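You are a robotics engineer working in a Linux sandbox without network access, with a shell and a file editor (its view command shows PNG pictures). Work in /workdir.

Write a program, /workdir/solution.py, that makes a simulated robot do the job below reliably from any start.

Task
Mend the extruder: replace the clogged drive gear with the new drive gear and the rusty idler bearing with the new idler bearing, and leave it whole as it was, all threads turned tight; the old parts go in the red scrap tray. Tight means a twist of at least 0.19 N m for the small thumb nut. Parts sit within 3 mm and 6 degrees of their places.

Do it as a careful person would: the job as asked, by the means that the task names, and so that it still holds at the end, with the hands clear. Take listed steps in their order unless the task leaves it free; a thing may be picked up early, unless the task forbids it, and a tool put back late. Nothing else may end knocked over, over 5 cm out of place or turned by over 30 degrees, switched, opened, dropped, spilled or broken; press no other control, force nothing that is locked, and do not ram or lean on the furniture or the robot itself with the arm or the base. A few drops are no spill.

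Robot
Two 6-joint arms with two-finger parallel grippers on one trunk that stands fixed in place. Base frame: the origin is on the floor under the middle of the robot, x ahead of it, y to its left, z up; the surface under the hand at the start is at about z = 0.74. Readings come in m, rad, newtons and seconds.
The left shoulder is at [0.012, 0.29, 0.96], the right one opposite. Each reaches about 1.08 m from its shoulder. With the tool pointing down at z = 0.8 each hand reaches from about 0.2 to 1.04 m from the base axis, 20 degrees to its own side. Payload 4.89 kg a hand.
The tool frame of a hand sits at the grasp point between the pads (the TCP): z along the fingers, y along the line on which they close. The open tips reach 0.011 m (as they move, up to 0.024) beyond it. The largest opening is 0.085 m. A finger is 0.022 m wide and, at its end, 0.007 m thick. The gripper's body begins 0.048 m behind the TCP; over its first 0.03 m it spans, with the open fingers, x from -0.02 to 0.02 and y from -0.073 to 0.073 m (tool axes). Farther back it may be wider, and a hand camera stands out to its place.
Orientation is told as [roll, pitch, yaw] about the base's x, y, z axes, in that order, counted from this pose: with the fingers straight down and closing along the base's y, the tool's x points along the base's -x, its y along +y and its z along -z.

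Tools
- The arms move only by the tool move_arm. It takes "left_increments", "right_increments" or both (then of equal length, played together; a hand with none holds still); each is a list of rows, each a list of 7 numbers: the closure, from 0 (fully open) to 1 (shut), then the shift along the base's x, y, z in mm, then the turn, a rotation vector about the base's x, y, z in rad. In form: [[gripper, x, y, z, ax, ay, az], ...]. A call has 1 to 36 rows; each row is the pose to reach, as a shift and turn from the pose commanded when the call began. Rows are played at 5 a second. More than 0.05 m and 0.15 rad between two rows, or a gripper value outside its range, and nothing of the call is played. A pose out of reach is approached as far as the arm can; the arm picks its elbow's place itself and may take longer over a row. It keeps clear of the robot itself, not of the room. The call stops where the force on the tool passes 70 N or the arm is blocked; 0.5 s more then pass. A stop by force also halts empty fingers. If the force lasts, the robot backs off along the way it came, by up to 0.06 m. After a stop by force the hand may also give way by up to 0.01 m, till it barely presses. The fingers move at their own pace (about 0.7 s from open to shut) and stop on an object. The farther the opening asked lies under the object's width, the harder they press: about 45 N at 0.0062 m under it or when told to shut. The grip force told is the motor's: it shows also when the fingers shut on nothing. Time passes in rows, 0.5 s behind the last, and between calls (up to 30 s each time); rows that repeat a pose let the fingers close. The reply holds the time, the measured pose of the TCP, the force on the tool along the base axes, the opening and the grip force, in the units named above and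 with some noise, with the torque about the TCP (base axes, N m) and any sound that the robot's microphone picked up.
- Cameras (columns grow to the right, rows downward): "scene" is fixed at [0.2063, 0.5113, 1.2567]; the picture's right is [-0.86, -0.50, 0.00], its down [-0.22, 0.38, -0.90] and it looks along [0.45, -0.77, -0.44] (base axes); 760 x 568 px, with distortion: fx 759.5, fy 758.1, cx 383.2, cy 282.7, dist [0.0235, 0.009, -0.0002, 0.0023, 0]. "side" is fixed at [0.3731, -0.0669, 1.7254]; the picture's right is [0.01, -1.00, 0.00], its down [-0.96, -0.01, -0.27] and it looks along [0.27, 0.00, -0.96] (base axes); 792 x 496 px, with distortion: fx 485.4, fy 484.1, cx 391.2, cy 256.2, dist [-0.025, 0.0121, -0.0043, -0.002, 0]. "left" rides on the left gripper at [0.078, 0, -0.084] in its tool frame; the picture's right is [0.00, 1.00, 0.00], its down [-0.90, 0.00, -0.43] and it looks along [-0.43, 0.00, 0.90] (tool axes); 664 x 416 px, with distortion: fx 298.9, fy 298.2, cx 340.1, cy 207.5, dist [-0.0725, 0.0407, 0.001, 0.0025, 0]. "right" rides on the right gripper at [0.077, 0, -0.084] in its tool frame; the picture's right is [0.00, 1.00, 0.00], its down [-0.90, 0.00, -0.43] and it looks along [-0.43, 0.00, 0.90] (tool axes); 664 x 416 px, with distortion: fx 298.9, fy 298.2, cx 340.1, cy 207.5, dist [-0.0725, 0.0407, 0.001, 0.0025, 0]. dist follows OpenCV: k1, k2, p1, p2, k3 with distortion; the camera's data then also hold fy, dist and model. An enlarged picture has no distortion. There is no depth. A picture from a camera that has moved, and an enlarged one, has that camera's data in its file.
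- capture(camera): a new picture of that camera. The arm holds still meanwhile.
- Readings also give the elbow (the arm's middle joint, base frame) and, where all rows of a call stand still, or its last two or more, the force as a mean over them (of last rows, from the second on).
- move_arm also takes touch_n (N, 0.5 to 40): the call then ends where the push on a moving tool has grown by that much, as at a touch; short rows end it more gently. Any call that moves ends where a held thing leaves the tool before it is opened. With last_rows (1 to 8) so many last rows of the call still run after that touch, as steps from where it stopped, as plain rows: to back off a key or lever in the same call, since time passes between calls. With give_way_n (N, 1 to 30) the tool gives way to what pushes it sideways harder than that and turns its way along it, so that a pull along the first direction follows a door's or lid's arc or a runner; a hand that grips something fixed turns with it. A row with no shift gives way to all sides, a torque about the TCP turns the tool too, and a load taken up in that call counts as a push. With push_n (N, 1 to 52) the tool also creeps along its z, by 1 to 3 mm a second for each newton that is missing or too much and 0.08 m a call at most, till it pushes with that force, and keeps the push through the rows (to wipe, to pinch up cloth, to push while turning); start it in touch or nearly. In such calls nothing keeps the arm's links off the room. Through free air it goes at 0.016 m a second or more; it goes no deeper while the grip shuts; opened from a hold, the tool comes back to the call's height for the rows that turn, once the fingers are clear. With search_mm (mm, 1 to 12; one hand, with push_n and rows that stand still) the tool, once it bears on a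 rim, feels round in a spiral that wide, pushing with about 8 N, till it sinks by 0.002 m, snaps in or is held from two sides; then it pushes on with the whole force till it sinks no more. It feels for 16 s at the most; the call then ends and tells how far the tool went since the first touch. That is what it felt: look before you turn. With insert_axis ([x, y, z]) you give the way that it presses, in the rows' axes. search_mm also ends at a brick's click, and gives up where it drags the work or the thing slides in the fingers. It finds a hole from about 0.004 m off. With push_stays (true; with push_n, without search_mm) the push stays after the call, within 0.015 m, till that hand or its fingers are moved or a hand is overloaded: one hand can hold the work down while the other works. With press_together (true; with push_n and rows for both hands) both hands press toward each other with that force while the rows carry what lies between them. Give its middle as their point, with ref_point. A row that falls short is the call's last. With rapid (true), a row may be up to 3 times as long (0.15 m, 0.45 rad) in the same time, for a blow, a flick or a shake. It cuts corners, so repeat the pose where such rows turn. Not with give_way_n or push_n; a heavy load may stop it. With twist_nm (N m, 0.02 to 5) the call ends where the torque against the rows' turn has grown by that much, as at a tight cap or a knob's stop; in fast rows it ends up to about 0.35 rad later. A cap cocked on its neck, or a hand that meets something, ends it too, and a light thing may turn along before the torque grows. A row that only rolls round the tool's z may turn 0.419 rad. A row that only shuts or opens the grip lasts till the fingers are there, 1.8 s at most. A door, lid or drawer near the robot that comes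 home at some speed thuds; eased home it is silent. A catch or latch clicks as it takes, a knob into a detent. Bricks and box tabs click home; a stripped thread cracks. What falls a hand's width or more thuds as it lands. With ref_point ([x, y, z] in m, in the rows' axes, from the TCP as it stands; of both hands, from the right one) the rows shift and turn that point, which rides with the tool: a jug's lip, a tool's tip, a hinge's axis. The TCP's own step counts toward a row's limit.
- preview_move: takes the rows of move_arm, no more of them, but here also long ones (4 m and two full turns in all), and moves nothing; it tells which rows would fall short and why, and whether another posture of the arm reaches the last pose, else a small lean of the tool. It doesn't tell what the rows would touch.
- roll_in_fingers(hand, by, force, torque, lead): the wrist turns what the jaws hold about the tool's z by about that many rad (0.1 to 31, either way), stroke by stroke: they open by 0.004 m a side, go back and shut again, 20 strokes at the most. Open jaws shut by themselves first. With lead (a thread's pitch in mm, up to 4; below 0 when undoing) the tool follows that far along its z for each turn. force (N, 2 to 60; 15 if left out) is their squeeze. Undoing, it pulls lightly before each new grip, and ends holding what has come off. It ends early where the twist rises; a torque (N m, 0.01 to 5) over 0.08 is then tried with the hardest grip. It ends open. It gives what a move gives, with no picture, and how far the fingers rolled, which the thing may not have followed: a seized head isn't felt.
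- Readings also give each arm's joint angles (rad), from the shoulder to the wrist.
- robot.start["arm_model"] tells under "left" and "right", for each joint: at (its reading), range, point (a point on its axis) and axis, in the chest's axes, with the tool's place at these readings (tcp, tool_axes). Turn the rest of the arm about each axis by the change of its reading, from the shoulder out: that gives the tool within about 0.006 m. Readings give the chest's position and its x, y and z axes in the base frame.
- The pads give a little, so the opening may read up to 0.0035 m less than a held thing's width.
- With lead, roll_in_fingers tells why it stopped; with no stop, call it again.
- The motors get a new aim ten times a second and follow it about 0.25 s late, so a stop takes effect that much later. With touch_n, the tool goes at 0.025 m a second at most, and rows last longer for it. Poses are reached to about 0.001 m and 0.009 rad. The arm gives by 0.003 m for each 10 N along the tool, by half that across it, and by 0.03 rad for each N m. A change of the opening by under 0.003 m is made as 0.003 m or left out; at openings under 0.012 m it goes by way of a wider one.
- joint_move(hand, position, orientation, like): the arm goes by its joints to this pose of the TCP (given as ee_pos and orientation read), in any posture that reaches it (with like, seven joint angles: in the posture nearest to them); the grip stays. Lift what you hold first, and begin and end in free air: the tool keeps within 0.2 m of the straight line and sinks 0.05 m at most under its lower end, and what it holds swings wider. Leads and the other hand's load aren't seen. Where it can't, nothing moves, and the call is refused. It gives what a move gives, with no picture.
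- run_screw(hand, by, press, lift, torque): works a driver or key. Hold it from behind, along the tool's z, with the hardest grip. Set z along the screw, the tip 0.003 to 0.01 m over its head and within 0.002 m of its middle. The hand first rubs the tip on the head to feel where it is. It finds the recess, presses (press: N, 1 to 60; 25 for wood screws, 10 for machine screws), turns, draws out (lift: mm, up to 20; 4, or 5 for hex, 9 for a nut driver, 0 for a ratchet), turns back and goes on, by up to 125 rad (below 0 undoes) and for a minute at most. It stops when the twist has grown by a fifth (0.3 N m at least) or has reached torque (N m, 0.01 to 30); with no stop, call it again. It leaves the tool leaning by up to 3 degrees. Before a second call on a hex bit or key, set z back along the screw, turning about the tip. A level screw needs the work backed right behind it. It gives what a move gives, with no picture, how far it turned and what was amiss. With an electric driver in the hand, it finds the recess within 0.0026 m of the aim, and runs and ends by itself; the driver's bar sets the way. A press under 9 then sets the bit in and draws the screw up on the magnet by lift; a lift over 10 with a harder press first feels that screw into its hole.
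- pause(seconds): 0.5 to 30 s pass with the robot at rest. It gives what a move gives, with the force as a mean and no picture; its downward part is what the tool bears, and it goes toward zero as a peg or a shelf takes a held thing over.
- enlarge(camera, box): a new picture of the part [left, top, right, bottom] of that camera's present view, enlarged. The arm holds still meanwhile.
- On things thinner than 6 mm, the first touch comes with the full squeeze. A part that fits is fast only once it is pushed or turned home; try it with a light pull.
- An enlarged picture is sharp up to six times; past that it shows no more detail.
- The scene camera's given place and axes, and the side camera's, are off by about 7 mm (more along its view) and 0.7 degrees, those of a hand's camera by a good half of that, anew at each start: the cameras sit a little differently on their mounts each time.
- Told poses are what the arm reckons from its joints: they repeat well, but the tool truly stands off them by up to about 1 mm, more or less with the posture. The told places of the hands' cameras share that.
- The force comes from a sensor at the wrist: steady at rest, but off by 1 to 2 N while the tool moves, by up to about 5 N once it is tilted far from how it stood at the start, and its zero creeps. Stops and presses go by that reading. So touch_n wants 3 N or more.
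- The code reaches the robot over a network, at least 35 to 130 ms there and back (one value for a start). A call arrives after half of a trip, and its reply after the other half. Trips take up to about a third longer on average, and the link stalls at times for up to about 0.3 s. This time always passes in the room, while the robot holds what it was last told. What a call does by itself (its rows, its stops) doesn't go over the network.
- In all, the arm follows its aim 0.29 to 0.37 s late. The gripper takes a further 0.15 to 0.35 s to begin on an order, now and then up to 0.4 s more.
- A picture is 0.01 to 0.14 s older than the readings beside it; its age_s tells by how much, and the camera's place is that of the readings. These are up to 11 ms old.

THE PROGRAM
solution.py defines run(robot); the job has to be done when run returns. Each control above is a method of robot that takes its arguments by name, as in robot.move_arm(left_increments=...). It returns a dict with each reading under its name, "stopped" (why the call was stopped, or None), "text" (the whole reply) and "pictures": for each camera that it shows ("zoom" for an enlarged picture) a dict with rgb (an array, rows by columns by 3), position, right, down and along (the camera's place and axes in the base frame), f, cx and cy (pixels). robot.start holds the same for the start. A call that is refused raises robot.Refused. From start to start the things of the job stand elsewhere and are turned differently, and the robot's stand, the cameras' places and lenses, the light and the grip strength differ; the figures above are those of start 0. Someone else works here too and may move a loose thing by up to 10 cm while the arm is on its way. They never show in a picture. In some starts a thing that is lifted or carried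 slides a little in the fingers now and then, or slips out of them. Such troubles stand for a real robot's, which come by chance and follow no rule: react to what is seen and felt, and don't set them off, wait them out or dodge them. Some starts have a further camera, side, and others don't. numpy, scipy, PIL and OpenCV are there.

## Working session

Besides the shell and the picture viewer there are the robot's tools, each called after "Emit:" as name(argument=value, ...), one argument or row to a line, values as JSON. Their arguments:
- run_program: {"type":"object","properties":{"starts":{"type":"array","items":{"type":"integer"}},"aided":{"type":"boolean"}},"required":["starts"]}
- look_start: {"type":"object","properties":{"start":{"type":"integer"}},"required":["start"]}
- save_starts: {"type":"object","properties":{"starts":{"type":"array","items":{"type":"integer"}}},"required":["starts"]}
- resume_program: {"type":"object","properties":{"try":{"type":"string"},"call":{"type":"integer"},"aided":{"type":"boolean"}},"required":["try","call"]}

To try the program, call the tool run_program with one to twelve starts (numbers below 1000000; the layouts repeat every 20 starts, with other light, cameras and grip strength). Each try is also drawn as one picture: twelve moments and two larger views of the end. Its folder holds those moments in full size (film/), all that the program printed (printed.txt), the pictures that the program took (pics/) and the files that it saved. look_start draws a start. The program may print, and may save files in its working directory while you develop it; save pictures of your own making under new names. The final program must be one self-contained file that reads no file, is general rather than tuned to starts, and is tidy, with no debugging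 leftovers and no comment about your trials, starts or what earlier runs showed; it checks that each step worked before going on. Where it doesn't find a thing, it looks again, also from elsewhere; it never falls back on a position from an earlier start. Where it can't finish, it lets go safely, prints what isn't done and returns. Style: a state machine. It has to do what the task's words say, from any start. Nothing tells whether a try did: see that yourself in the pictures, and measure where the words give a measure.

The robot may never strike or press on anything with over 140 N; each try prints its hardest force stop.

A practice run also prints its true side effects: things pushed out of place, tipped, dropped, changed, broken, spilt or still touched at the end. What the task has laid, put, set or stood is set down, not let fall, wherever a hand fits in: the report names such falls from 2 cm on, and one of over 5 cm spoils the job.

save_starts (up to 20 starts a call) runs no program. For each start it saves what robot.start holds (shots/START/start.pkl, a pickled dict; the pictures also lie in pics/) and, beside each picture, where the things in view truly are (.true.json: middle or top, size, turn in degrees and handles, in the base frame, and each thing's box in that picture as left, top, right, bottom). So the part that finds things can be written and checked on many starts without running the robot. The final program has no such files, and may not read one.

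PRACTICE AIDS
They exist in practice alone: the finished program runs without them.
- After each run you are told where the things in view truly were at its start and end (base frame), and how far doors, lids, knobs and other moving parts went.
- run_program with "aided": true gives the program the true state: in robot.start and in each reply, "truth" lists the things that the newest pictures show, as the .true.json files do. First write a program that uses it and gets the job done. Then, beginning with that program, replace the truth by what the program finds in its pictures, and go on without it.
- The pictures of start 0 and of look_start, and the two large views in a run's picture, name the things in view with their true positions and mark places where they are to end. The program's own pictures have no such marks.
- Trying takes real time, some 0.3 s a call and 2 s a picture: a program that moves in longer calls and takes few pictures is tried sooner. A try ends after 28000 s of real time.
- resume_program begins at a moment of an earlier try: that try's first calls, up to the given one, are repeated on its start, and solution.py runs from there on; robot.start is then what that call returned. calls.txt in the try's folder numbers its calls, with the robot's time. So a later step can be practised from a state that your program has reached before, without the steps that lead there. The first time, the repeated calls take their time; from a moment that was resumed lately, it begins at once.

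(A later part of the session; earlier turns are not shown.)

```bash
cd /workdir && cat src/p2_vision.py
```

```text
# --------------------------------------------------------------------------
# Pictures, and fitting shapes to their edges
# --------------------------------------------------------------------------

Fit = namedtuple("Fit", "pose quality")
Match = namedtuple("Match", "view points pixels normals strength scale")

# How a thing looks from afar: a patch of this size at this height, in one of
# these tints.  `light` weighs lightness; past `limit` a tint is just "another".
Look = namedtuple("Look", "half_x half_y height yaws tints light limit")
ROUND, ANY_YAW = np.zeros(1), np.radians(np.arange(0, 180, 5))
ORANGE, YELLOW, GREY = (0.55, 0.72, -0.3), (-0.05, 1.5, 0.2), (-0.17, -0.3, 0.1)
COVER_LOOK = Look(46 * MM, 16 * MM, 20 * MM, ANY_YAW, [ORANGE], 0.15, 0.8)
CLOSED_LOOK = Look(46 * MM, 16 * MM, COVER_TOP, ANY_YAW, [ORANGE, YELLOW, (0.25, 1.0, 0.0)], 0.3, 0.8)
DECK_LOOK = Look(47 * MM, 24 * MM, DECK_TOP, ANY_YAW, [(-0.16, -0.32, -1.5)], 0.6, 0.7)
NUT_LOOK = Look(12 * MM, 12 * MM, 10 * MM, ROUND, [YELLOW, (-0.05, 0.9, 0.2)], 0.3, 0.8)
NEW_GEAR_LOOK = Look(9 * MM, 9 * MM, 10 * MM, ROUND, [(0.07, 0.55, -0.42), (0.0, 0.6, 0.2)], 0.5, 0.6)
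NEW_BEARING_LOOK = Look(10 * MM, 10 * MM, 10 * MM, ROUND, [(-0.38, -0.62, -0.4)], 0.5, 0.6)
OLD_GEAR_LOOK = Look(9 * MM, 9 * MM, 10 * MM, ROUND, [(-0.05, -0.05, -0.8)], 0.7, 0.6)
OLD_BEARING_LOOK = Look(11 * MM, 11 * MM, 10 * MM, ROUND, [(0.1, -0.2, -0.9), (0.5, 0.2, -0.9)], 0.7, 0.6)
SCRAP_LOOK = Look(70 * MM, 55 * MM, 14 * MM, ANY_YAW, [(1.2, -0.34, -1.1)], 0.1, 1.0)
SPARES_LOOK = Look(100 * MM, 80 * MM, 5 * MM, ANY_YAW, [GREY], 0.15, 0.3)
LEAFLET_LOOK = Look(15 * MM, 210 * MM, 0.0, np.radians(np.arange(-40, 41, 2)), [GREY], 0.15, 0.3)
SEARCH_AREA = ((0.2, 1.05), (-0.62, 0.62))


def camera_pose(picture):
    axes = np.array([picture["right"], picture["down"], picture["along"]], float).T
    return Pose(picture["position"], Rotation.from_matrix(axes).as_matrix())


class View:
    """A hand camera's picture.

    `told` is the camera's told pose and `mount` how it truly sits against that;
    `blinds` are sets of points whose hulls block the view (fingers, a held part);
    `wood` is the tint that the table has for this camera, against which all tints are taken.
    """

    def __init__(self, picture, told, mount, blinds=(), wood=0.0):
        self.rgb = np.asarray(picture["rgb"], np.float32)
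        self.smooth = cv2.GaussianBlur(self.rgb, (0, 0), 0.8)
        self.focal = np.array([picture["f"], picture.get("fy") or picture["f"]])
        self.centre = np.array([picture["cx"], picture["cy"]])
        self.lens = picture.get("dist")
        self.told, self.mount, self.wood = told, mount, wood
        self.clear = np.zeros(self.rgb.shape[:2], np.float32)
        self.clear[4:-4, 4:-4] = 1
        self.clear = self.without(blinds).clear

    def without(self, blinds):
        """The same view with more of it blocked."""
        blocked = np.zeros(self.clear.shape, np.uint8)
        for points in blinds:
            cv2.fillConvexPoly(blocked, cv2.convexHull(self.project(points).astype(np.int32)), 1)
        view = copy(self)
        view.clear = self.clear * (1 - cv2.dilate(blocked, np.ones((5, 5), np.uint8)))
        return view

    @property
    def camera(self):
        return self.told * self.mount

    def project(self, points, camera=None):
        local = (camera or self.camera).inverse()(points)
        flat = np.clip(local[..., :2] / np.maximum(local[..., 2:], MM), -1.6, 1.6)
        if self.lens is not None:
            k1, k2, p1, p2, k3 = self.lens
            x, y = flat[..., 0], flat[..., 1]
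            r2 = x * x + y * y
            gain = 1 + r2 * (k1 + r2 * (k2 + r2 * k3))
            flat = np.stack([x * gain + 2 * p1 * x * y + p2 * (r2 + 2 * x * x),
                             y * gain + 2 * p2 * x * y + p1 * (r2 + 2 * y * y)], axis=-1)
        return flat * self.focal + self.centre

    def pixel_size(self, point):
        return self.camera.inverse()(point)[..., 2] / self.focal[0]

    def shows(self, points):
        """Which points lie in the picture and are not behind the gripper."""
        return sample(self.clear, self.project(points)) > 0.5

    def tints(self, points):
        return tints_of(sample(self.smooth, self.project(points))) - self.wood

    def stencil(self, look):
        """The same view in black and white: white where it has the tint of this look."""
        view = copy(self)
        likeness = np.clip(2 - 2.5 * unlikeness(tints_of(self.smooth) - self.wood, look) / look.limit, 0, 1)
        view.rgb = view.smooth = np.dstack([100 * likeness] * 3).astype(np.float32)
        return view

    def trace(self, shape, pose):
        """The shape's visible outline: its points, their pixels and their normals in the picture."""
        points, tangents = shape.silhouette(pose.inverse()(self.camera.at))
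        seen = self.shows(pose(points))
        points, tangents = points[seen], tangents[seen]
        pixels = self.project(pose(points))
        along = self.project(pose(points + 0.1 * MM * tangents)) - pixels
        normals = along[:, ::-1] * [-1, 1] / np.maximum(norm(along), 1e-9)[:, None]
        return points, pixels, normals

    def edge_field(self, blur):
        """Per pixel, the direction (as a double angle) of the edge there, fading out on weak ones."""
        image = cv2.GaussianBlur(self.rgb, (0, 0), blur)
        dx, dy = (cv2.Sobel(image, cv2.CV_32F, i, 1 - i, scale=blur / 8) for i in (1, 0))
        field = np.dstack([(dx * dx - dy * dy).sum(2), (2 * dx * dy).sum(2)])
        return field / ((dx * dx + dy * dy).sum(2, keepdims=True) + 5.0 ** 2)


def tints_of(rgb):
    """Redness, yellowness and lightness, as logarithms."""
    red, green, blue = np.moveaxis(np.log(rgb + 12), -1, 0)
    return np.stack([red - green, green - blue, green], axis=-1)


def sample(image, pixels):
    """The image's values at these pixels, whatever the shape of their array."""
    flat = np.asarray(pixels, np.float32).reshape(-1, 2)
    if not len(flat):
        return np.zeros(pixels.shape[:-1] + image.shape[2:])
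    grid = np.resize(flat, (-(-len(flat) // 1000), 1000, 2))
    values = cv2.remap(image, grid, None, cv2.INTER_LINEAR, borderMode=cv2.BORDER_REPLICATE)
    return values.reshape(grid.size // 2, -1)[:len(flat)].reshape(pixels.shape[:-1] + image.shape[2:])


def weakest(scores, normals):
    """The mean score along an outline for the direction in which it is least, so that one straight edge won't do."""
    angles = np.arange(8) * np.pi / 8
    weights = (normals @ [np.cos(angles), np.sin(angles)]) ** 2 + 1e-3
    return np.min(scores @ weights / weights.sum(axis=0), axis=-1)


def slide(view, shape, poses, reach, grain=0.6 * MM):
    """Of these poses, each slid up to `reach` on its level, the one that best lies on edges."""
    scale = view.pixel_size(poses[0].at + UP * shape.highs.mean())
    blur = max(0.9, grain / scale)
    field = view.edge_field(blur)
    steps = np.arange(-reach, reach + 1e-9, blur * scale)
    shifts = np.array([(x, y, 0.0) for x, y in product(steps, steps) if np.hypot(x, y) <= reach])
    fits = [Fit(poses[0], -1.0)]
    for pose in poses:
        points, pixels, normals = view.trace(shape, pose)
        if len(points) < 12:
            continue
        some = np.linspace(0, len(points) - 1, min(len(points), 160)).astype(int)
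        rates = [(view.project(pose(points[some]) + MM * axis) - pixels[some]) / MM
                 for axis in np.eye(3)[:2]]
        moved = pixels[some] + shifts[:, :1, None] * rates[0] + shifts[:, 1:2, None] * rates[1]
        nx, ny = normals[some].T
        alignment = np.sum(sample(field, moved) * np.c_[nx * nx - ny * ny, 2 * nx * ny], axis=-1)
        scores = weakest(np.maximum(alignment, 0) ** 2, normals[some])
        fits.append(Fit(Pose(pose.at + shifts[scores.argmax()], pose.axes), scores.max()))
    return best(fits)


def match(view, shape, pose, reach):
    """For each visible outline point, the likeliest edge across it within about `reach`."""
    points, pixels, normals = view.trace(shape, pose)
    scale = view.pixel_size(pose.at + UP * shape.highs.mean())
    spread = max(reach / scale, 1.5)
    offsets = np.arange(-np.ceil(2 * spread) - 1, np.ceil(2 * spread) + 1.1, 0.5)
    across = pixels[:, None] + offsets[:, None] * normals[:, None]
    tangents = normals[:, None, ::-1] * [-1, 1]
    profile = sum(sample(view.smooth, across + side * tangents) for side in (-1.5, 0, 1.5)) / 3
    slope = norm(profile[:, 2:] - profile[:, :-2])
    before, middle, after = slope[:, :-2], slope[:, 1:-1], slope[:, 2:]
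    merit = np.sqrt(middle) * np.exp(-0.5 * (offsets[2:-2] / spread) ** 2)
    merit *= (middle >= before) & (middle >= after)
    peak = (np.arange(len(points)), merit.argmax(axis=1))
    bend = np.minimum(before[peak] - 2 * middle[peak] + after[peak], -1e-6)
    found = offsets[2:-2][peak[1]] + np.clip(0.25 * (before[peak] - after[peak]) / bend, -0.5, 0.5)
    strength = np.clip((middle[peak] - 2.5) / 6, 0, 1) * (merit[peak] > 0)
    return Match(view, points, pixels + found[:, None] * normals, normals, strength, scale)


def misfit(found, pose, mount):
    """How far each outline point lies from its edge, in metres at the thing."""
    pixels = found.view.project(pose(found.points), found.view.told * mount)
    return np.sum((pixels - found.pixels) * found.normals, axis=1) * found.scale


def adjust(matches, pose, mount, doubt, tolerance):
    """Robust least squares for the pose and the mount; `doubt` says how far each of their 12 numbers may stray."""
    free = np.flatnonzero(doubt)
    strength = np.concatenate([found.strength for found in matches])

    def misfits(step):
        return np.concatenate([misfit(found, pose.nudged(step[:6]), mount.nudged(step[6:]))
                               for found in matches])

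    step = np.zeros(12)
    for _ in range(4):
        errors = misfits(step)
        rates = np.array([misfits(step + 1e-5 * np.eye(12)[i]) - errors for i in free]).T / 1e-5
        weights = strength / (1 + (errors / tolerance) ** 2) ** 2 / (0.5 * MM) ** 2
        prior = 1 / np.asarray(doubt)[free] ** 2
        step[free] -= np.linalg.solve(rates.T @ (weights[:, None] * rates) + np.diag(prior),
                                      rates.T @ (weights * errors) + prior * step[free])
    return pose.nudged(step[:6]), mount.nudged(step[6:])


def agreement(view, shape, pose):
    """How well each visible outline point lies on an edge (none does if too few show), and the match itself."""
    found = match(view, shape, pose, 0.3 * MM)
    enough = len(found.points) >= max(12, 0.15 * len(shape.points))
    close = np.abs(misfit(found, pose, view.mount)) < max(0.25 * MM, 0.8 * found.scale)
    return enough * close * found.strength, found


def quality(view, shape, pose):
    """The share of the visible outline that lies on an edge."""
    scores, found = agreement(view, shape, pose)
    return float(weakest(scores, found.normals)) if scores.any() else 0.0


def all_round(view, shape, pose):
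    """The same share on the outline's worst side, so that a mere corner won't do."""
    scores, found = agreement(view, shape, pose)
    if not scores.any():
        return 0.0
    bearings = np.angle((found.pixels - (found.pixels.min(axis=0) + found.pixels.max(axis=0)) / 2) @ [1, 1j])
    weights = np.maximum(np.cos(bearings[:, None] - np.arange(8) * np.pi / 4), 0) ** 2 + 1e-3
    return float(np.min(scores @ weights / weights.sum(axis=0)))


def refine(views, shape, pose, doubt, reach=1.2 * MM):
    """Settle the shape on the edges that are near it."""
    for share in (1.0, 0.6, 0.4, 0.25, 0.25):
        matches = [match(view, shape, pose, share * reach) for view in views]
        tolerance = max(share * reach, 0.7 * matches[0].scale)
        pose, _ = adjust(matches, pose, views[0].mount, np.r_[doubt, np.zeros(6)], tolerance)
    return Fit(pose, min(quality(view, shape, pose) for view in views))


def best(fits):
    return max(fits, key=lambda fit: fit.quality)


def search(view, shape, guesses, reach, doubt):
    """The shape's best fit within `reach` of one of the guesses."""
    size = min(shape.edges[0].half_y, 0.04)
    grain = max(0.3 * MM + 0.02 * size, reach / 28)
    rough = refine([view], shape, slide(view, shape, guesses, reach, grain).pose, doubt, 0.6 * MM + 0.035 * size)
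    fine = refine([view], shape, slide(view, shape, [rough.pose], 2 * grain, grain / 3).pose, doubt, 0.6 * MM)
    return best([rough, fine])


def unlikeness(tints, look):
    """How far these tints (against the table's) are from the nearest of a thing's."""
    weights = np.array([1.0, 1.0, look.light])
    return np.min([norm((tints - tint) * weights) for tint in look.tints], axis=0)


def table_grid(cell, height):
    xs, ys = (np.arange(low, high, cell) for low, high in SEARCH_AREA)
    return np.stack(np.meshgrid(xs, ys, [height], indexing="ij"), axis=-1)[:, :, 0]


def patches(view, look, table):
    """The places in the view where a patch of this look stands out most, best first.

    A small round part shows other tints when it lies, so there any difference from the background counts too.
    """
    small = len(look.yaws) == 1
    cell = np.clip(max(look.half_x, look.half_y) / 12, 2 * MM, 4 * MM)
    grid = table_grid(cell, table + look.height)
    seen, tints = view.shows(grid).astype(np.float32), view.tints(grid)
    unlike = np.minimum(unlikeness(tints, look) / look.limit, 1)
    if small:
        levels = np.clip(128 + 64 * tints, 0, 255).astype(np.uint8)
        oddness = norm((levels.astype(float) - cv2.medianBlur(levels, 25)) / 64 * [1, 1, 0.5])
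        unlike = (unlike + np.maximum(1 - oddness / 0.4, 0)) / 2
    border = np.clip(min(look.half_x, look.half_y), 8 * MM, 16 * MM)
    span = int((np.hypot(look.half_x, look.half_y) + 1.5 * border) / cell)
    around = np.stack(np.mgrid[-span:span + 1, -span:span + 1, 0:1], axis=-1)[:, :, 0] * cell
    sides = [around @ heading(angle) > 0 for angle in np.arange(8) * np.pi / 4] if small else [True]
    outline = Prism(0, 0, look.half_x, look.half_y, min(look.half_x, look.half_y, 12 * MM), 0, 0)

    def mean(region):
        kernel = region.astype(np.float32) / region.sum()
        share, total = (cv2.filter2D(image, -1, kernel, borderType=cv2.BORDER_CONSTANT)
                        for image in (seen, unlike.astype(np.float32) * seen))
        return np.where(share > 0.3, total / np.maximum(share, 0.3), 1.0), share

    scores = []
    for yaw in look.yaws:
        distance = outline.side_distance(Pose.level([0, 0, 0], -yaw)(around))
        inside, inside_share = mean(distance <= 0)
        outside, shares = zip(*[mean((distance > 0.2 * border) & (distance < 1.2 * border) & side) for side in sides])
        share = np.minimum(inside_share, np.mean(shares, axis=0))
        scores.append((np.min(outside, axis=0) - inside) * np.clip(2.5 * share - 1, 0, 1))
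    contrast, yaws = np.max(scores, axis=0), look.yaws[np.argmax(scores, axis=0)]
    while contrast.max() > 0.1:
        peak = np.unravel_index(contrast.argmax(), contrast.shape)
        yield Pose.level(grid[peak] - look.height * UP, yaws[peak])
        contrast[apart(grid, grid[peak]) < max(look.half_x, look.half_y) + border] = 0


def wood_tint(view):
    grid = table_grid(0.01, TABLE)
    return view.wood + np.median(view.tints(grid[view.shows(grid) & (apart(grid, [0.5, 0.0]) < 0.4)]), axis=0)


def table_top(views):
    """Points of the table, and how far each is from its edge or from the end of what the views show of it."""
    cell = 5 * MM
    grid = table_grid(cell, TABLE)
    bare = np.any([view.shows(grid) & (norm(view.tints(grid) * [1, 1, 0.15]) < 0.2) for view in views], axis=0)
    bare = cv2.morphologyEx(np.pad(bare, 1).astype(np.uint8), cv2.MORPH_OPEN, np.ones((5, 5), np.uint8))
    outline = max(cv2.findContours(bare, cv2.RETR_EXTERNAL, cv2.CHAIN_APPROX_SIMPLE)[0], key=cv2.contourArea)
    top = cv2.fillConvexPoly(np.zeros_like(bare), cv2.convexHull(outline), 1)
    inland = cell * cv2.distanceTransform(top, cv2.DIST_L2, 5)[1:-1:3, 1:-1:3]
    return grid[::3, ::3][inland > 0], inland[inland > 0]
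```

```bash
cd /workdir && cat src/p3_arm.py
```

```text
# --------------------------------------------------------------------------
# An arm with its gripper and camera
# --------------------------------------------------------------------------

class Trouble(Exception):
    """A step did not go as planned."""


class Arm:
    """Poses are those of the hand frame: at the grasp point, z up the fingers, the camera toward -x."""

    WIDEST = 0.085
    REACH = (0.28, 0.88)
    WRIST_RANGE = 2.65
    WRIST_OFFSET = 0.133
    GIVE = 0.33 * MM
    ROW_SHIFT, ROW_CARRY, ROW_TURN, ROW_ROLL, ROWS = 0.045, 0.025, 0.14, 0.41, 36

    def __init__(self, robot, readings, side):
        self.robot, self.readings, self.side = robot, readings, side
        self.sign = 1 if side == "left" else -1
        self.base = np.add(readings["chest position"], readings["arm_model"][side]["point"][0])
        self.aim = self.pose
        self.width = min(self.opening, self.WIDEST)
        self.picture = readings["pictures"].get(side) or robot.capture(camera=side)["pictures"][side]
        self.camera = self.pose.inverse() * camera_pose(self.picture)
        self.mount = ORIGIN
        self.table = TABLE
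        self.wood = 0.0
        self.held = self.grip = self.bite = None

    def reading(self, name):
        return np.array(self.readings[f"{self.side}_{name}"], float)

    @property
    def pose(self):
        axes = Rotation.from_euler("xyz", self.reading("orientation")).as_matrix()
        return Pose(self.reading("ee_pos"), axes)

    @property
    def opening(self):
        return float(self.reading("opening"))

    @property
    def force(self):
        """The force on the tool: the mean over the last still rows, where there is one."""
        steady = f"{self.side}_mean force" in self.readings
        return self.reading("mean force" if steady else "wrist_force")

    @property
    def slipped(self):
        return self.held is not None and self.opening < self.bite - 3.5 * MM

    def hold(self, part, pose, bite):
        """From now on the part, which is at this pose and `bite` wide between the pads, goes with the hand."""
        self.held, self.grip, self.bite = part, self.aim.inverse() * pose, bite

    def points(self, width=0.0):
        """Points all over the hand and what it holds, in the hand frame."""
        if self.held:
            return np.vstack([hand_points(self.bite), self.grip(self.held.hull)])
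        return hand_points(max(self.width, width))

    def reaches(self, point):
        distance = apart(point, self.base)
        return (self.REACH[0] < distance) & (distance < self.REACH[1])

    def middle_yaw(self, point):
        """The yaw at which the wrist is in the middle of its range, over this point."""
        dx, dy = point[:2] - self.base[:2]
        return np.arctan2(dy, dx) + self.sign * np.arcsin(self.WRIST_OFFSET / np.hypot(dx, dy))

    def can_turn_to(self, yaw, point):
        return abs(wrap(yaw - self.middle_yaw(point))) <= self.WRIST_RANGE

    def line(self, start, end, step=ROW_SHIFT):
        """Poses from start to end, turning the way round that the wrist allows."""
        yaws = [self.middle_yaw(pose.at) + wrap(pose.yaw - self.middle_yaw(pose.at)) for pose in (start, end)]
        leans = [turn_vector(turn(-pose.yaw * UP) @ pose.axes) for pose in (start, end)]
        angle = np.hypot(yaws[1] - yaws[0], norm(leans[1] - leans[0]))
        count = int(np.ceil(max(norm(end.at - start.at) / step, angle / self.ROW_TURN, 1e-6)))
        return [Pose(start.at + share * (end.at - start.at),
                     turn((yaws[0] + share * (yaws[1] - yaws[0])) * UP)
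                     @ turn(leans[0] + share * (leans[1] - leans[0])))
                for share in np.arange(1, count + 1) / count]

    def roll(self, start, angle, rise=0.0):
        """Poses that turn the hand about its fingers and raise it as they go."""
        count = max(1, int(np.ceil(abs(angle) / self.ROW_ROLL)))
        return [start.nudged(share * np.r_[rise * UP, angle * UP]) for share in np.arange(1, count + 1) / count]

    def increments(self, poses, widths):
        rows, before = [], np.zeros(3)
        for pose, width in zip(poses, widths):
            vector = turn_vector(pose.axes @ self.aim.axes.T)
            if norm(vector - before) > np.pi:
                vector *= 1 - 2 * np.pi / norm(vector)
            rows.append([float(x) for x in (1 - width / self.WIDEST, *(pose.at - self.aim.at) / MM, *vector)])
            before = vector
        return rows

    def play(self, poses, widths=None, **options):
        """Go through these poses.  Tells whether a touch, a twist or a push ended it early."""
        widths = np.broadcast_to(self.width if widths is None else widths, len(poses))
        for first in range(0, len(poses), self.ROWS):
            rows = slice(first, first + self.ROWS)
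            reply = self.robot.move_arm(**{f"{self.side}_increments": self.increments(poses[rows], widths[rows])},
                                        **options)
            self.readings.pop(f"{self.side}_mean force", None)
            self.readings.update(reply)
            self.width = float(widths[rows][-1])
            self.aim = self.pose if reply["stopped"] else poses[rows][-1]
            if self.slipped:
                raise Trouble(f"the {self.held.name} slipped out of the {self.side} hand")
            if reply["stopped"]:
                if not options:
                    raise Trouble(f"the {self.side} arm was stopped: {reply['stopped']}")
                return True
        return False

    def move(self, *poses, width=None, settle=True, careful=False):
        """Go through free air by way of these poses; if `careful`, slowly and stopping at a touch.

        Where there are several poses, the fingers wait with their new width till the first is reached.
        """
        rows, widths, step = [], [], 5 * MM if careful else self.ROW_CARRY if self.held else self.ROW_SHIFT
        for pose in poses:
            waiting = width is None or (len(poses) > 1 and not rows)
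            rows += self.line(rows[-1] if rows else self.aim, pose, step) + [pose]
            widths += [self.width if waiting else width] * (len(rows) - len(widths))
        rows = rows + rows[-1:] if settle else rows[:-1]
        if self.play(rows, (widths + widths[-1:])[:len(rows)], **({"touch_n": 6} if careful else {})):
            raise Trouble(f"the {self.side} hand met something on its way")
        if settle:
            error = self.pose.at - self.aim.at
            if norm(error) > 8 * MM:
                self.aim = self.pose
                raise Trouble(f"the {self.side} arm fell short of its aim")
            share = 0.4 if norm(error) < 1.5 * MM else 1.0
            self.aim = self.aim.nudged(share * np.r_[error, turn_vector(self.pose.axes @ self.aim.axes.T)])

    def feel(self, pose, step=1.5 * MM, force=4.0):
        """Go slowly toward the pose; tells whether something was touched on the way."""
        return self.play(self.line(self.aim, pose, step), touch_n=force)

    def push(self, force, rows, **options):
        """Press straight down with this force, ease off again, and tell the pose that was reached."""
        self.play([self.aim] * rows, push_n=force, insert_axis=[0, 0, -1], **options)
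        level, reached = self.aim, self.pose
        self.aim = Pose(at_height(level.at, reached.at[2]), level.axes)
        for _ in range(6):
            if self.force[2] < 3:
                break
            eased = self.aim.raised(self.force[2] * self.GIVE)
            self.play(self.line(self.aim, eased, 3 * MM) + [eased] * 2, touch_n=40)
            self.aim = Pose(at_height(level.at, self.pose.at[2]), level.axes)
        return reached

    def set_fingers(self, width):
        self.play([self.aim], width)

    def look(self, points=None, in_hand=False):
        """A picture, enlarged round these points if any; with `in_hand`, all in the hand frame."""
        if points is None:
            picture = self.robot.capture(camera=self.side)["pictures"][self.side]
        else:
            picture = self.robot.enlarge(camera=self.side, box=self.box(points, in_hand))["pictures"]["zoom"]
        blinds = [prism.shell(8 * MM) for prism in finger_solids(self.opening)]
        if in_hand:
            return View(picture, self.camera, self.mount, blinds)
        if self.held:
            blinds += [self.grip(prism.shell(8 * MM)) for prism in self.held.shape.solids]
        told = camera_pose(picture)
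        hand = told * self.camera.inverse()
        return View(picture, told, self.mount, [hand(points) for points in blinds], self.wood)

    def box(self, points, in_hand):
        """The part of the camera's picture that shows these points."""
        view = View(self.picture, self.camera if in_hand else self.pose * self.camera, self.mount)
        size = np.array(view.rgb.shape[1::-1])
        pixels = np.clip(view.project(points), 0, size)
        low, high = pixels.min(axis=0), pixels.max(axis=0)
        span = size * np.clip(np.max((high - low + 6) / size), 1 / 6, 1)
        corner = np.clip((low + high - span) / 2, 0, size - span)
        return [int(x) for x in (*corner, *(corner + span))]
```

```bash
cd /workdir && cat src/p4_things.py && sed -n 1,400p src/p5_job.py
```

```text
# --------------------------------------------------------------------------
# The things on the table
# --------------------------------------------------------------------------

# A way to take a part: the hand's pose, the part's width between the pads, and
# how much room (as a length) it would have to gain to be preferred.
Grip = namedtuple("Grip", "pose width cost")


class Thing:
    """While it is `lost`, its pose is only where it was last known to be."""

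    def __init__(self, name, shape, look):
        self.name, self.shape, self.look = name, shape, look
        self.pose, self.lost = None, True
        self.hull = np.vstack([prism.shell(8 * MM) for prism in shape.solids])


class Part(Thing):
    """A thing that has a seat on the extruder, on a peg whose top is at the height `entry`.

    It is gripped with the finger tips `lift` above its foot, and is safely on its
    peg once its foot is `catch` below the entry.  While it is `mounted` it stands
    `rise` above its seat.
    """

    def __init__(self, name, shape, look, seat, entry, lift, catch, mounted):
        super().__init__(name, shape, look)
        self.seat, self.entry, self.lift, self.catch = Pose(seat), entry, lift, catch
        self.mounted, self.lost, self.rise = mounted, not mounted, 0.0
        self.width = 2 * shape.solids[0].half_y
        self.height = shape.solids[0].high
        self.centre = self.height / 2 * UP
        self.spins = np.arange(6) * LOBE / 6 if shape is NUT else [0.0]

    @property
    def middle(self):
        return self.pose(self.centre)

    def resting(self, axes):
        """Its pose when it lies on a floor with these axes, its middle over the origin."""
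        return Pose(-at_height(axes @ self.centre, (self.hull @ axes[2]).min()), axes)

    def fits(self, view, spot, reach, rise):
        """Two fits of it near a level pose on the ground: the best at rest there, and the best any way up."""
        def best_above_ground(fits):
            return best(Fit(pose, merit * (pose(self.hull)[:, 2].min() > spot.at[2] - 10 * MM)) for pose, merit in fits)

        yield best_above_ground(
            search(view, self.shape, [spot * Pose.level(ORIGIN.at, yaw) * rest for yaw in self.swings],
                   reach, [0.01, 0.01, rise, 0, 0, 0.1]) for rest in self.rests)
        fits = list(self.fallen_fits(view, spot, reach, rise))
        if not self.lost:
            fits.append(search(view, self.shape, [self.pose], reach, [0.01, 0.01, 4 * MM, 0.15, 0.15, 0.1]))
        yield best_above_ground(Fit(pose, min(0.9 * merit, 1.6 * all_round(view, self.shape, pose)))
                                for pose, merit in fits)

    def righting(self, held):
        """The hand's pitch that comes as near to standing it up as the table allows, from its pose in the hand."""
        x, y, z = held.axes[:, 2]
        return np.clip(wrap(np.arctan2(-x, z) - 0.7) + 0.7, -0.45, 1.0) if abs(y) < 0.7 else 0.0

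    def upright_grip(self, foot, yaw, offset=0.0):
        return Pose.level(foot + offset * heading(yaw) + (self.lift + finger_length(self.width)) * UP, yaw)


class RoundPart(Part):
    """A nut, a gear or a bearing.  Its two faces look alike, so which is the top has to be kept in mind."""

    def __init__(self, *details):
        super().__init__(*details)
        self.swings, self.rests = self.spins, [ORIGIN]
        self.flip = Pose(2 * self.centre, turn([np.pi, 0, 0]))

    def fits(self, *details):
        top = UP if self.lost else self.pose.axes[:, 2]
        for pose, merit in super().fits(*details):
            yield Fit(pose if pose.axes[:, 2] @ top >= 0 else pose * self.flip, merit)

    def fallen_fits(self, view, spot, reach, rise):
        for lean in (np.pi / 2, 1.2, 0.8, 0.4):
            rest = self.resting(turn([0, -lean, 0]) @ turn(LOBE / 2 * UP))
            guesses = [Pose.level(spot.at, yaw) * rest for yaw in np.radians(np.arange(0, 360, 15))]
            yield search(view, self.shape, guesses, reach, [0.01, 0.01, rise, 0.15, 0.15, 0.1])

    def grips(self, ground):
        """Across its middle; one that is not upright is best taken so that it can be tipped toward that."""
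        top = self.pose.axes[:, 2]
        if abs(top[2]) > 0.97:
            ways = [(yaw, self.width, 0.0, self.height / 2 - self.lift, 4.5 * MM)
                    for yaw in np.radians(np.arange(-165, 181, 15))]
        else:
            along = np.arctan2(top[1], top[0])
            ways = [(along + half * np.pi, self.width, 4 * MM, 4.5 * MM, 3 * MM) for half in (0, 1)]
            if abs(top[2]) < 0.17:
                ways += [(along + half * np.pi, self.height, 0.0, 4.5 * MM, 3 * MM) for half in (-0.5, 0.5)]
        for (yaw, width, offset, depth, spare), pitch, shift, shallow in product(ways, (0, 1, -1), (0, 1, -1), (0, 1)):
            tips = Pose.level(self.middle, yaw, 0.4 * pitch)
            tips = tips * Pose([6 * MM * shift - offset, 0, shallow * spare - depth])
            corner = tips.at[2] - 11 * MM * np.sin(tips.tilt)
            held = tips.inverse() * self.pose
            askew = (Pose.level(ORIGIN.at, 0.0, self.righting(held)) * held).tilt
            yield Grip(tips.raised(max(0.0, ground + 1.5 * MM - corner)).backed(finger_length(width)), width,
                       (5 * abs(pitch) + 2.5 * abs(shift) + 4 * shallow + 20 * askew) * MM)


class Cover(Part):
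    """`holds` are its grips in its own frame: from above, from below, and by either long edge of its plate."""

    def __init__(self, *details):
        super().__init__(*details)
        self.swings = np.linspace(-0.2, 0.2, 9)
        self.rests = [self.resting(turn([roll, 0, 0])) for roll in np.radians([0, 180, 65, -65])]
        thickness = COVER_PLATE.high - COVER_PLATE.low
        tips = [Grip(Pose([x * MM, 0, self.lift]), self.width, abs(x) * 0.1 * MM) for x in (0, -28, 28)]
        tips += [Grip(Pose([x * MM, 0, self.height - MM], turn([np.pi, 0, 0])), self.width, 0.0) for x in (-28, 28)]
        tips += [Grip(Pose([x * MM, side * 4 * MM, self.height - thickness / 2], turn([-side * np.pi / 2, 0, 0])),
                      thickness, 0.0) for x in (-16, 16) for side in (-1, 1)]
        self.holds = [grip._replace(pose=grip.pose.backed(finger_length(grip.width)) * roll)
                      for grip in tips for roll in (ORIGIN, HALF_TURN)]

    def fallen_fits(self, view, spot, reach, rise):
        """It can hang or lean in any way, so it is first fitted to the outline of its colour alone."""
        stencil, doubt = view.stencil(self.look), [0.02] * 3 + [0.3] * 3
        for pitch, roll in product((-0.6, 0.0, 0.6), np.arange(8) * np.pi / 4):
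            pose = spot * Pose(self.centre, turn([0, pitch, 0]) @ turn([roll, 0, 0])) * Pose(-self.centre)
            for stride in (12 * MM, 5 * MM):
                pose = refine([stencil], self.shape, pose, doubt, stride).pose
            yield refine([view], self.shape, pose, doubt, 1.5 * MM)

    def righting(self, held):
        """It is too long to be tipped over, so one that is upside down is laid on its back."""
        return super().righting(held if held.tilt < np.pi / 2 else held * Pose(ORIGIN.at, turn([0, np.pi, 0])))

    def grips(self, ground):
        grips = [Grip(self.pose * hold.pose * Pose(-18 * MM * UP, turn([0, pitch, 0])).backed(18 * MM), hold.width,
                      hold.cost + 10 * MM * abs(pitch)) for hold in self.holds for pitch in (0.0, -0.6, 0.6)]
        return [grip for grip in grips if grip.pose.tilt < 0.85]


# --------------------------------------------------------------------------
# The job
# --------------------------------------------------------------------------

class Job:
    CARRY, TRAVEL, OVER_LEAFLET, SURVEY = 0.075, 0.155, 0.33, 0.42
    FAIR_FIT, GOOD_FIT, SURE_FIT = 0.36, 0.52, 0.66
    PITCH, THREAD = 1 * MM, 6 * MM
    SWEEP = 2 * Arm.WRIST_RANGE
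    LEAD = PITCH * SWEEP / (2 * np.pi)
    PULL = 5.5
    TIGHT, TIGHT_ENOUGH = 0.30, 0.225
    ATTEMPTS = 8

    def __init__(self, robot):
        self.robot = robot
        readings = dict(robot.start)
        self.left, self.right = self.arms = [Arm(robot, readings, side) for side in ("left", "right")]
        self.leaflet = Thing("leaflet", LEAFLET, LEAFLET_LOOK)
        self.body = Thing("extruder", Shape(BODY_EDGES, BODY_SOLIDS), DECK_LOOK)
        self.scrap = Thing("scrap tray", SCRAP_TRAY, SCRAP_LOOK)
        self.spares = Thing("spares tray", SPARES_TRAY, SPARES_LOOK)
        self.nuts = [RoundPart(f"{which} thumb nut", NUT, NUT_LOOK, [end * STUD_X * MM, 0, COVER_TOP], STUD_TOP,
                               2 * MM, 4 * MM, True) for which, end in (("first", -1), ("second", 1))]
        self.cover = Cover("cover", COVER, COVER_LOOK, [0, 0, DECK_TOP], STUD_TOP, 16.5 * MM, 5 * MM, True)
        gear = ([-PEG_X * MM, 0, DECK_TOP], PEG_TOP, 5.5 * MM, 4 * MM)
        bearing = ([PEG_X * MM, 0, DECK_TOP + 2 * MM], PEG_TOP, 2 * MM, 1 * MM)
        self.old_gear = RoundPart("clogged gear", GEAR, OLD_GEAR_LOOK, *gear, True)
        self.old_bearing = RoundPart("rusty bearing", BEARING, OLD_BEARING_LOOK, *bearing, True)
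        self.new_gear = RoundPart("new gear", GEAR, NEW_GEAR_LOOK, *gear, False)
        self.new_bearing = RoundPart("new bearing", BEARING, NEW_BEARING_LOOK, *bearing, False)
        self.parts = [self.cover, *self.nuts, self.old_gear, self.old_bearing, self.new_gear, self.new_bearing]
        self.things = [self.leaflet, self.body, self.scrap, self.spares, *self.parts]
        self.spots = self.inland = None
        self.ends_known = False
        self.failed_grips = []
        self.state = self.attempts = 0

    # ---- the state machine -----------------------------------------------

    def states(self):
        first, second = self.nuts
        return [
            ("look over the table", self.survey),
            ("find the leaflet, whose drawings look like the parts", lambda: self.find(self.leaflet)),
            ("find the extruder, the trays and the new parts", lambda: self.find(*self.things[1:])),
            ("calibrate the left camera", lambda: self.calibrate(self.left)),
            ("calibrate the right camera", lambda: self.calibrate(self.right)),
            ("take the first thumb nut off", lambda: self.take_nut_off(first)),
            ("take the second thumb nut off", lambda: self.take_nut_off(second)),
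            ("take the cover off", self.take_cover_off),
            ("tell the gear's end from the bearing's", self.tell_ends),
            ("scrap the clogged gear", lambda: self.scrap_part(self.old_gear)),
            ("scrap the rusty bearing", lambda: self.scrap_part(self.old_bearing)),
            ("fit the new gear", lambda: self.fit_part(self.new_gear)),
            ("fit the new bearing", lambda: self.fit_part(self.new_bearing)),
            ("fit the cover", lambda: self.fit_part(self.cover)),
            ("tighten the first thumb nut", lambda: self.put_nut_on(first)),
            ("tighten the second thumb nut", lambda: self.put_nut_on(second)),
            ("check that the first thumb nut is still tight", lambda: self.put_nut_on(first)),
            ("check that the old parts are in the scrap tray", self.inspect_scrap),
        ]

    def run(self):
        """Each state leads to the next; trouble leads through recovery back to the same state."""
        states = self.states()
        while self.state < len(states) and self.attempts < self.ATTEMPTS:
            name, action = states[self.state]
            if self.attempt(name, *[self.recover] * (self.attempts > 0), action):
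                self.state, self.attempts = self.state + 1, 0
                print(f"done: {name}")
            else:
                self.attempts += 1
        self.leave()
        for name, _ in states[self.state:]:
            print(f"NOT DONE: {name}")

    def attempt(self, name, *steps):
        try:
            for step in steps:
                step()
        except (Trouble, self.robot.Refused, ValueError) as trouble:
            print(f"trouble at '{name}': {trouble}")
            return False
        return True

    def recover(self):
        """Back to empty hands in free air, with the places of all things known."""
        self.free_hands()
        if self.spots is None:
            return
        self.find(self.body, self.scrap)
        for part in self.parts:
            if part.lost:
                self.seek(part)
            if not part.mounted and BASE.side_distance((self.body.pose.inverse() * part.pose)(part.hull)).min() < 0:
                self.park_part(self.pick(part, self.body.pose.at))

    def free_hands(self):
        for arm in sorted(self.arms, key=lambda arm: arm.held is not None):
            self.withdraw(arm)
        for arm in self.arms:
            if arm.held:
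                self.park_part(arm)

    def withdraw(self, arm):
        """Back out of wherever the hand is; a part that has slipped or that sticks is left behind."""
        arm.aim = arm.pose
        if arm.held and (arm.slipped or arm.held.mounted):
            self.let_go(arm, lost=True)
        if arm.aim.at[2] < arm.table + self.TRAVEL - 5 * MM or arm.aim.tilt > 0.6:
            if not arm.held:
                arm.set_fingers(min(arm.opening + 8 * MM, arm.WIDEST))
            clear = arm.aim.backed(45 * MM)
            if arm.feel(clear, 4 * MM, 7.0) and arm.held:
                self.let_go(arm, lost=True)
            arm.move(clear, settle=False)

    def leave(self):
        any(self.attempt("empty the hands", self.free_hands) for _ in range(3))
        for arm in self.arms:
            self.attempt(f"move the {arm.side} arm clear", lambda: self.rest(arm))

    # ---- getting about -----------------------------------------------------

    def other(self, arm):
        return self.left if arm is self.right else self.right

    @property
    def worker(self):
        """The arm that works on the extruder."""
        return self.right if self.right.reaches(self.body.pose.at) else self.left

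    def placed(self, thing):
        """Where a thing stands, as far as known."""
        if thing not in self.parts:
            return thing.pose
        if thing.mounted:
            return self.body.pose and self.body.pose * thing.seat.raised(thing.rise)
        return None if thing.lost else thing.pose

    def room(self, points, but=None, floor=0.0):
        """How far each point is from the things, leaving one out, and all that is lower than `floor`."""
        room = np.ones(len(points))
        for thing in self.things:
            pose = self.placed(thing)
            if pose and thing is not but:
                local = pose.inverse()(points)
                for prism in thing.shape.solids:
                    if pose.tilt > 0.1 or pose.at[2] + prism.high > floor:
                        room = np.minimum(room, prism.distance(local))
        return room

    def travel(self, arm, pose, width=None, settle=True):
        """Up, across and down to a pose in free air, no higher than is needed to clear things."""
        points = arm.points(width or 0.0)[::2]
        levels = [self.CARRY] * (arm.held is not None) + [self.TRAVEL, self.OVER_LEAFLET]
        for heights in sorted(product(levels, repeat=2), key=sum):
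            ends = [end.raised(max(0.0, arm.table + height - end.at[2]))
                    for end, height in zip((arm.aim, pose), heights)]
            if self.room(np.vstack([step(points) for step in [ends[0], *arm.line(*ends, 0.02)]])).min() > 10 * MM:
                break
        way = [end for end, low in zip(ends, (arm.aim, pose)) if end.at[2] > low.at[2] + 3 * MM]
        arm.move(*way, pose, width=width, settle=settle)

    def rest(self, arm):
        pose = Pose.level([0.48, 0.46 * arm.sign, TABLE + self.OVER_LEAFLET], 0.0)
        if norm(arm.aim.at - pose.at) > 0.02:
            self.travel(arm, pose, settle=False)

    def go(self, arm, pose, width=None):
        """Travel there, with the other arm out of the way."""
        self.rest(self.other(arm))
        self.travel(arm, pose, width)

    def hover(self, arm, point, yaw, width=None):
        self.go(arm, Pose.level(at_height(point, arm.table + self.TRAVEL), yaw), width)

    def visit(self, arm, part, width=None, aside=0.0):
        """Hover over the part's seat, or beside it, and measure the extruder from there."""
        yaw = 0.0 if part in self.nuts else self.axis_yaw(arm)
        across = heading(yaw + np.pi / 2)
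        self.hover(arm, self.body.pose(part.seat.at) - np.copysign(aside, across[0]) * across, yaw, width)
        self.measure_body(arm)

    def axis_yaw(self, arm):
        """A yaw with the fingers closing across the extruder, the camera on the robot's side if it can be."""
        yaws = [wrap(self.body.pose.yaw), wrap(self.body.pose.yaw + np.pi)]
        return min(yaws, key=lambda yaw: abs(yaw) + 0.3 * abs(wrap(yaw - arm.aim.yaw))
                   + 9 * (not arm.can_turn_to(yaw, self.body.pose.at)))

    # ---- finding and measuring ---------------------------------------------

    def floors(self, arm):
        """The level faces that a part can rest on above the table, from the highest down: height, frame, outline."""
        faces = [(COVER_TOP, self.body, COVER_PLATE)] * self.cover.mounted
        faces += [(DECK_TOP, self.body, DECK), (BASE.high, self.body, BASE)]
        faces += [(TRAY_FLOOR, tray, tray.shape.edges[0]) for tray in (self.scrap, self.spares)]
        return [(arm.table + z, thing.pose.inverse(), outline) for z, thing, outline in faces if thing.pose]

    def ground(self, arm, point):
        """The height of the floor that is next under a point."""
        return next((z for z, frame, outline in self.floors(arm)
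                     if z < point[2] and outline.side_distance(frame(point)) < 0), arm.table)

    def landing(self, arm, eye, point, height):
        """Where a thing stands, if its spot at this height is seen in line with the point."""
        def foot(z):
            return at_height(eye + (point - eye) * (z + height - eye[2]) / (point[2] - eye[2]), z)

        return foot(next((z for z, frame, outline in self.floors(arm)
                          if outline.side_distance(frame(foot(z))) < 0), arm.table))

    def body_shape(self, with_parts=False):
        """The extruder as it now is; the parts on it hide some of it, and may lend their edges."""
        edges = BODY_EDGES + (PEG_EDGES if self.ends_known and not self.cover.mounted else [])
        solids = list(BODY_SOLIDS)
        for part in self.parts:
            if part.mounted:
                place = part.seat.raised(part.rise).at
                solids += [prism.moved(place) for prism in part.shape.solids]
                if with_parts and part is self.cover:
                    edges += [prism.moved(place) for prism in part.shape.edges[:3]]
                if with_parts and part in self.nuts:
                    edges.append(part.shape.edges[1].moved(place))
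        return Shape(edges, solids)

    def locate(self, view, shape, guess, reach, swing, rise=2 * MM):
        """Fit a shape that stands within `reach` and `swing` of the guess, and about `rise` above or below it."""
        steps = int(np.ceil(swing * shape.edges[0].half_y / (1.5 * MM)))
        guesses = [guess.nudged(np.r_[0, 0, 0, yaw * UP]) for yaw in np.linspace(-swing, swing, 2 * steps + 1)]
        return search(view, shape, guesses, reach, [0.01, 0.01, rise, 0, 0, 0.1])

    def locate_flat(self, view, thing, guess, reach, swing):
        """The same for a tray or the leaflet, which is then slid along the line of sight onto the table."""
        pose, quality = self.locate(view, thing.shape, guess, reach, swing)
        ray = pose.at - view.camera.at
        return Fit(Pose(pose.at + ray * (guess.at[2] - pose.at[2]) / ray[2], pose.axes), quality)

    def without(self, view, things):
        """The view with those of the things blotted out whose places are known."""
        return view.without([self.placed(thing)(thing.hull) for thing in things
                             if not (thing.lost or thing in self.parts and thing.mounted and self.body.lost)
                             and self.placed(thing)])

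    def make_out(self, arm, part, spot, reach, rise=2 * MM):
        """Fit a loose part that rests, whichever way up, within `reach` of a level pose on the ground."""
        points = spot(part.hull) if part.lost else part.pose(part.hull)
        view = arm.look(padded(np.vstack([points, points + 10 * MM * UP]), reach))
        view = self.without(view, [twin for twin in self.parts if twin.shape is part.shape and twin is not part])
        return self.surest(part.fits(view, spot, reach, rise))

    def surest(self, fits):
        """The first of these fits that is sure, or else the best."""
        found = Fit(None, -1.0)
        for fit in fits:
            found = best([found, fit])
            if found.quality > self.SURE_FIT:
                break
        return found

    def outlooks(self):
        """Places to look from, and whether they are close enough to search the extruder itself."""
        far = [(arm, Pose.level([x, y, TABLE + self.SURVEY], 0.0, pitch), False) for arm, x, y, pitch in
               [(self.right, 0.57, -0.04, -0.05), (self.right, 0.60, -0.04, 0.3),
                (self.left, 0.58, 0.26, 0.05), (self.right, 0.58, -0.3, 0.05),
                (self.left, 0.70, 0.12, 0.2), (self.right, 0.70, -0.15, 0.2),
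                (self.left, 0.45, 0.25, 0.3), (self.right, 0.45, -0.25, 0.3)]]
        yield from far[:2]
        if not self.body.lost:
            arm, centre = self.worker, at_height(self.body.pose.at, TABLE)
            for angle in (0.0, 1.3, 2.5, -1.3, -2.5):
                yield arm, Pose.level(centre, arm.middle_yaw(centre) + angle) * Pose([-0.03, 0, 0.21]), True
        yield from far[2:]

    def overlook(self, arm, pose):
        self.go(arm, pose, arm.WIDEST)
        return arm.look()

    def find(self, *things):
        """Look from one place after another, and be ever less choosy, till the lost ones of the things are found."""
        fits = dict.fromkeys(things, Fit(None, 0.0))
        for number, (arm, pose, close) in enumerate(self.outlooks()):
            wanted = [thing for thing in things if thing.lost and (thing in self.parts or not close)]
            view = self.overlook(arm, pose) if wanted else None
            for thing in wanted:
                fits[thing] = best([fits[thing], self.surest(self.sightings(arm, view, thing, close))])
                if fits[thing].quality > max(self.SURE_FIT - 0.03 * number, self.GOOD_FIT):
                    thing.pose, thing.lost = fits[thing].pose, False
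        for thing in things:
            if thing.lost and thing not in (self.leaflet, self.spares):
                raise Trouble(f"cannot find the {thing.name}")

    def candidates(self, arm, view, look, close):
        """Places on the table where the view shows this look: round the extruder, and from close by also on it."""
        view = self.without(view, [self.leaflet, *self.parts])
        for view in [self.without(view, [self.body])] + [view] * close:
            yield from islice((guess for guess in patches(view, look, arm.table)
                               if apart(self.spots, guess.at).min() < min(0.03, 1.3 * look.half_y)), 4)

    def sightings(self, arm, view, thing, close):
        """Fits of the thing at each of the places where it might be."""
        look = CLOSED_LOOK if thing is self.body and self.cover.mounted else thing.look
        for guess in self.candidates(arm, view, look, close):
            if thing is self.leaflet:
                guess = Pose.level(guess([-look.half_x, 0, 0]), guess.yaw, -LEAFLET_SLOPE)
                yield self.locate_flat(view, thing, guess, 0.04, 0.03)
            elif thing in (self.scrap, self.spares):
                yield self.locate_flat(view, thing, guess, 0.012, 0.06)
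            elif thing is self.body:
                if thing.pose and abs(wrap(guess.yaw - thing.pose.yaw)) > np.pi / 2:
                    guess = guess * HALF_TURN
                shape = self.body_shape(with_parts=all(nut.mounted for nut in self.nuts))
                yield self.locate(arm.look(guess(padded(thing.hull, 0.012))), shape, guess, 0.012, 0.12, 8 * MM)
            else:
                foot = self.landing(arm, view.camera.at, guess(look.height * UP), look.height)
                yield self.make_out(arm, thing, Pose(foot, guess.axes), 0.02, 8 * MM)

    def seek(self, part):
        """Find a lost part again: back on its peg, or wherever it has come to rest."""
        seat_taken = any(other.mounted and norm(other.seat.at - part.seat.at) < MM for other in self.parts)
        if part.pose and not seat_taken and apart(part.middle, self.body.pose(part.seat.at)) < 0.06:
            self.visit(self.worker, part, 0.05)
            self.look_at_peg(self.worker, part)
        self.find(part)

    def look_at_peg(self, arm, part):
        """See whether the part is on its peg, and how far above its seat."""
        seat = self.body.pose * part.seat
        rises = np.arange(0, part.entry - part.seat.at[2] + MM, MM)
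        view = arm.look(seat(padded(np.vstack([part.hull, part.hull + rises[-1] * UP]), 3 * MM)))
        guesses = [seat.nudged(np.r_[rise * UP, spin * UP]) for rise in rises for spin in part.spins]
        rough = slide(view, part.shape, guesses, 0.0)
        part.pose, quality = refine([view], part.shape, rough.pose, [0.1 * MM, 0.1 * MM, 0.01, 0, 0, 0.1], 0.8 * MM)
        part.mounted, part.lost = quality > self.FAIR_FIT, quality <= self.FAIR_FIT
        part.rise = max(0.0, part.pose.at[2] - seat.at[2])

    def confirm(self, thing, fit):
        """Take over the fit if it shows that the thing is still about where it was."""
        if fit.quality < self.FAIR_FIT:
            thing.lost = True
            raise Trouble(f"the {thing.name} is not where it was")
        thing.pose = fit.pose

    def measure_body(self, arm):
        guess, shape = Pose.level(at_height(self.body.pose.at, arm.table), self.body.pose.yaw), self.body_shape()
        view = arm.look(guess(padded(self.body.hull, 6 * MM)))
        fit = self.locate(view, shape, guess, 6 * MM, 0.05, 0.0)
        if fit.quality < self.SURE_FIT:
            fit = best([fit, self.locate(view, shape, guess, 12 * MM, 0.25, 0.0)])
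        self.confirm(self.body, fit)

    def measure_tray(self, arm):
        self.hover(arm, self.scrap.pose.at + [0.02, 0, 0], 0.0)
        guess = Pose(at_height(self.scrap.pose.at, arm.table), self.scrap.pose.axes)
        view = arm.look(guess(padded(self.scrap.hull, 0.015)))
        self.confirm(self.scrap, self.locate_flat(view, self.scrap, guess, 0.015, 0.06))

    def look_at_part(self, arm, part, reach):
        foot = at_height(part.middle, self.ground(arm, part.middle))
        return self.make_out(arm, part, Pose.level(foot, np.arctan2(*part.pose.axes[1::-1, 0])), reach)

    def measure_part(self, arm, part, reach):
        self.confirm(part, self.look_at_part(arm, part, reach))

    def measure_neighbours(self, arm, part):
        for other in self.parts:
            if other is not part and not (other.mounted or other.lost) and (
                    apart(other.pose(other.hull), part.middle).min() < 0.05):
                other.pose = best([Fit(other.pose, self.GOOD_FIT), self.look_at_part(arm, other, 20 * MM)]).pose

    def measure_grip(self, arm):
        """Bring up to date how the held part sits in the fingers; False if it cannot be made out."""
        part = arm.held
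        view = arm.look(arm.grip(padded(part.hull, 4 * MM)), in_hand=True)
        doubt = [0.01, 0.01, 0.01, 0.01, 0.2, 0.1]
        guesses = [arm.grip * Pose.level(ORIGIN.at, spin) for spin in part.spins]
        fit = refine([view], part.shape, slide(view, part.shape, guesses, 2 * MM, 0.4 * MM).pose, doubt, 0.8 * MM)
        if fit.quality < self.SURE_FIT:
            middle = fit.pose * Pose(part.centre)
            guesses = [middle.nudged(np.array([0, 0, rise, 0, pitch, 0])) * Pose(-part.centre)
                       for rise in np.arange(-9, 7, 3) * MM for pitch in np.arange(-4, 5) * 0.13]
            fit = best([fit, refine([view], part.shape, slide(view, part.shape, guesses, 10 * MM).pose, doubt)])
        if fit.quality > self.FAIR_FIT:
            arm.grip = fit.pose
        return fit.quality > self.FAIR_FIT

    # ---- picking up and setting down -----------------------------------------

    def best_grip(self, arm, part, liked_yaw):
        """The plainest grip that has not failed and leaves the hand room on its way in, and its camera a view."""
        def cost(grip):
            failures = sum(max(0.0, 1 - pose.angle_to(grip.pose) / 1.2 - norm(pose.at - grip.pose.at) / 0.04)
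                           for pose in self.failed_grips)
            return grip.cost + 1.5 * MM * abs(wrap(grip.pose.yaw - liked_yaw)) + 8 * MM * failures

        merit, choice, enough = -1.0, None, 10 * MM
        for grip in sorted(part.grips(self.ground(arm, part.middle)), key=cost):
            if enough - cost(grip) > merit and arm.can_turn_to(grip.pose.yaw, part.middle):
```

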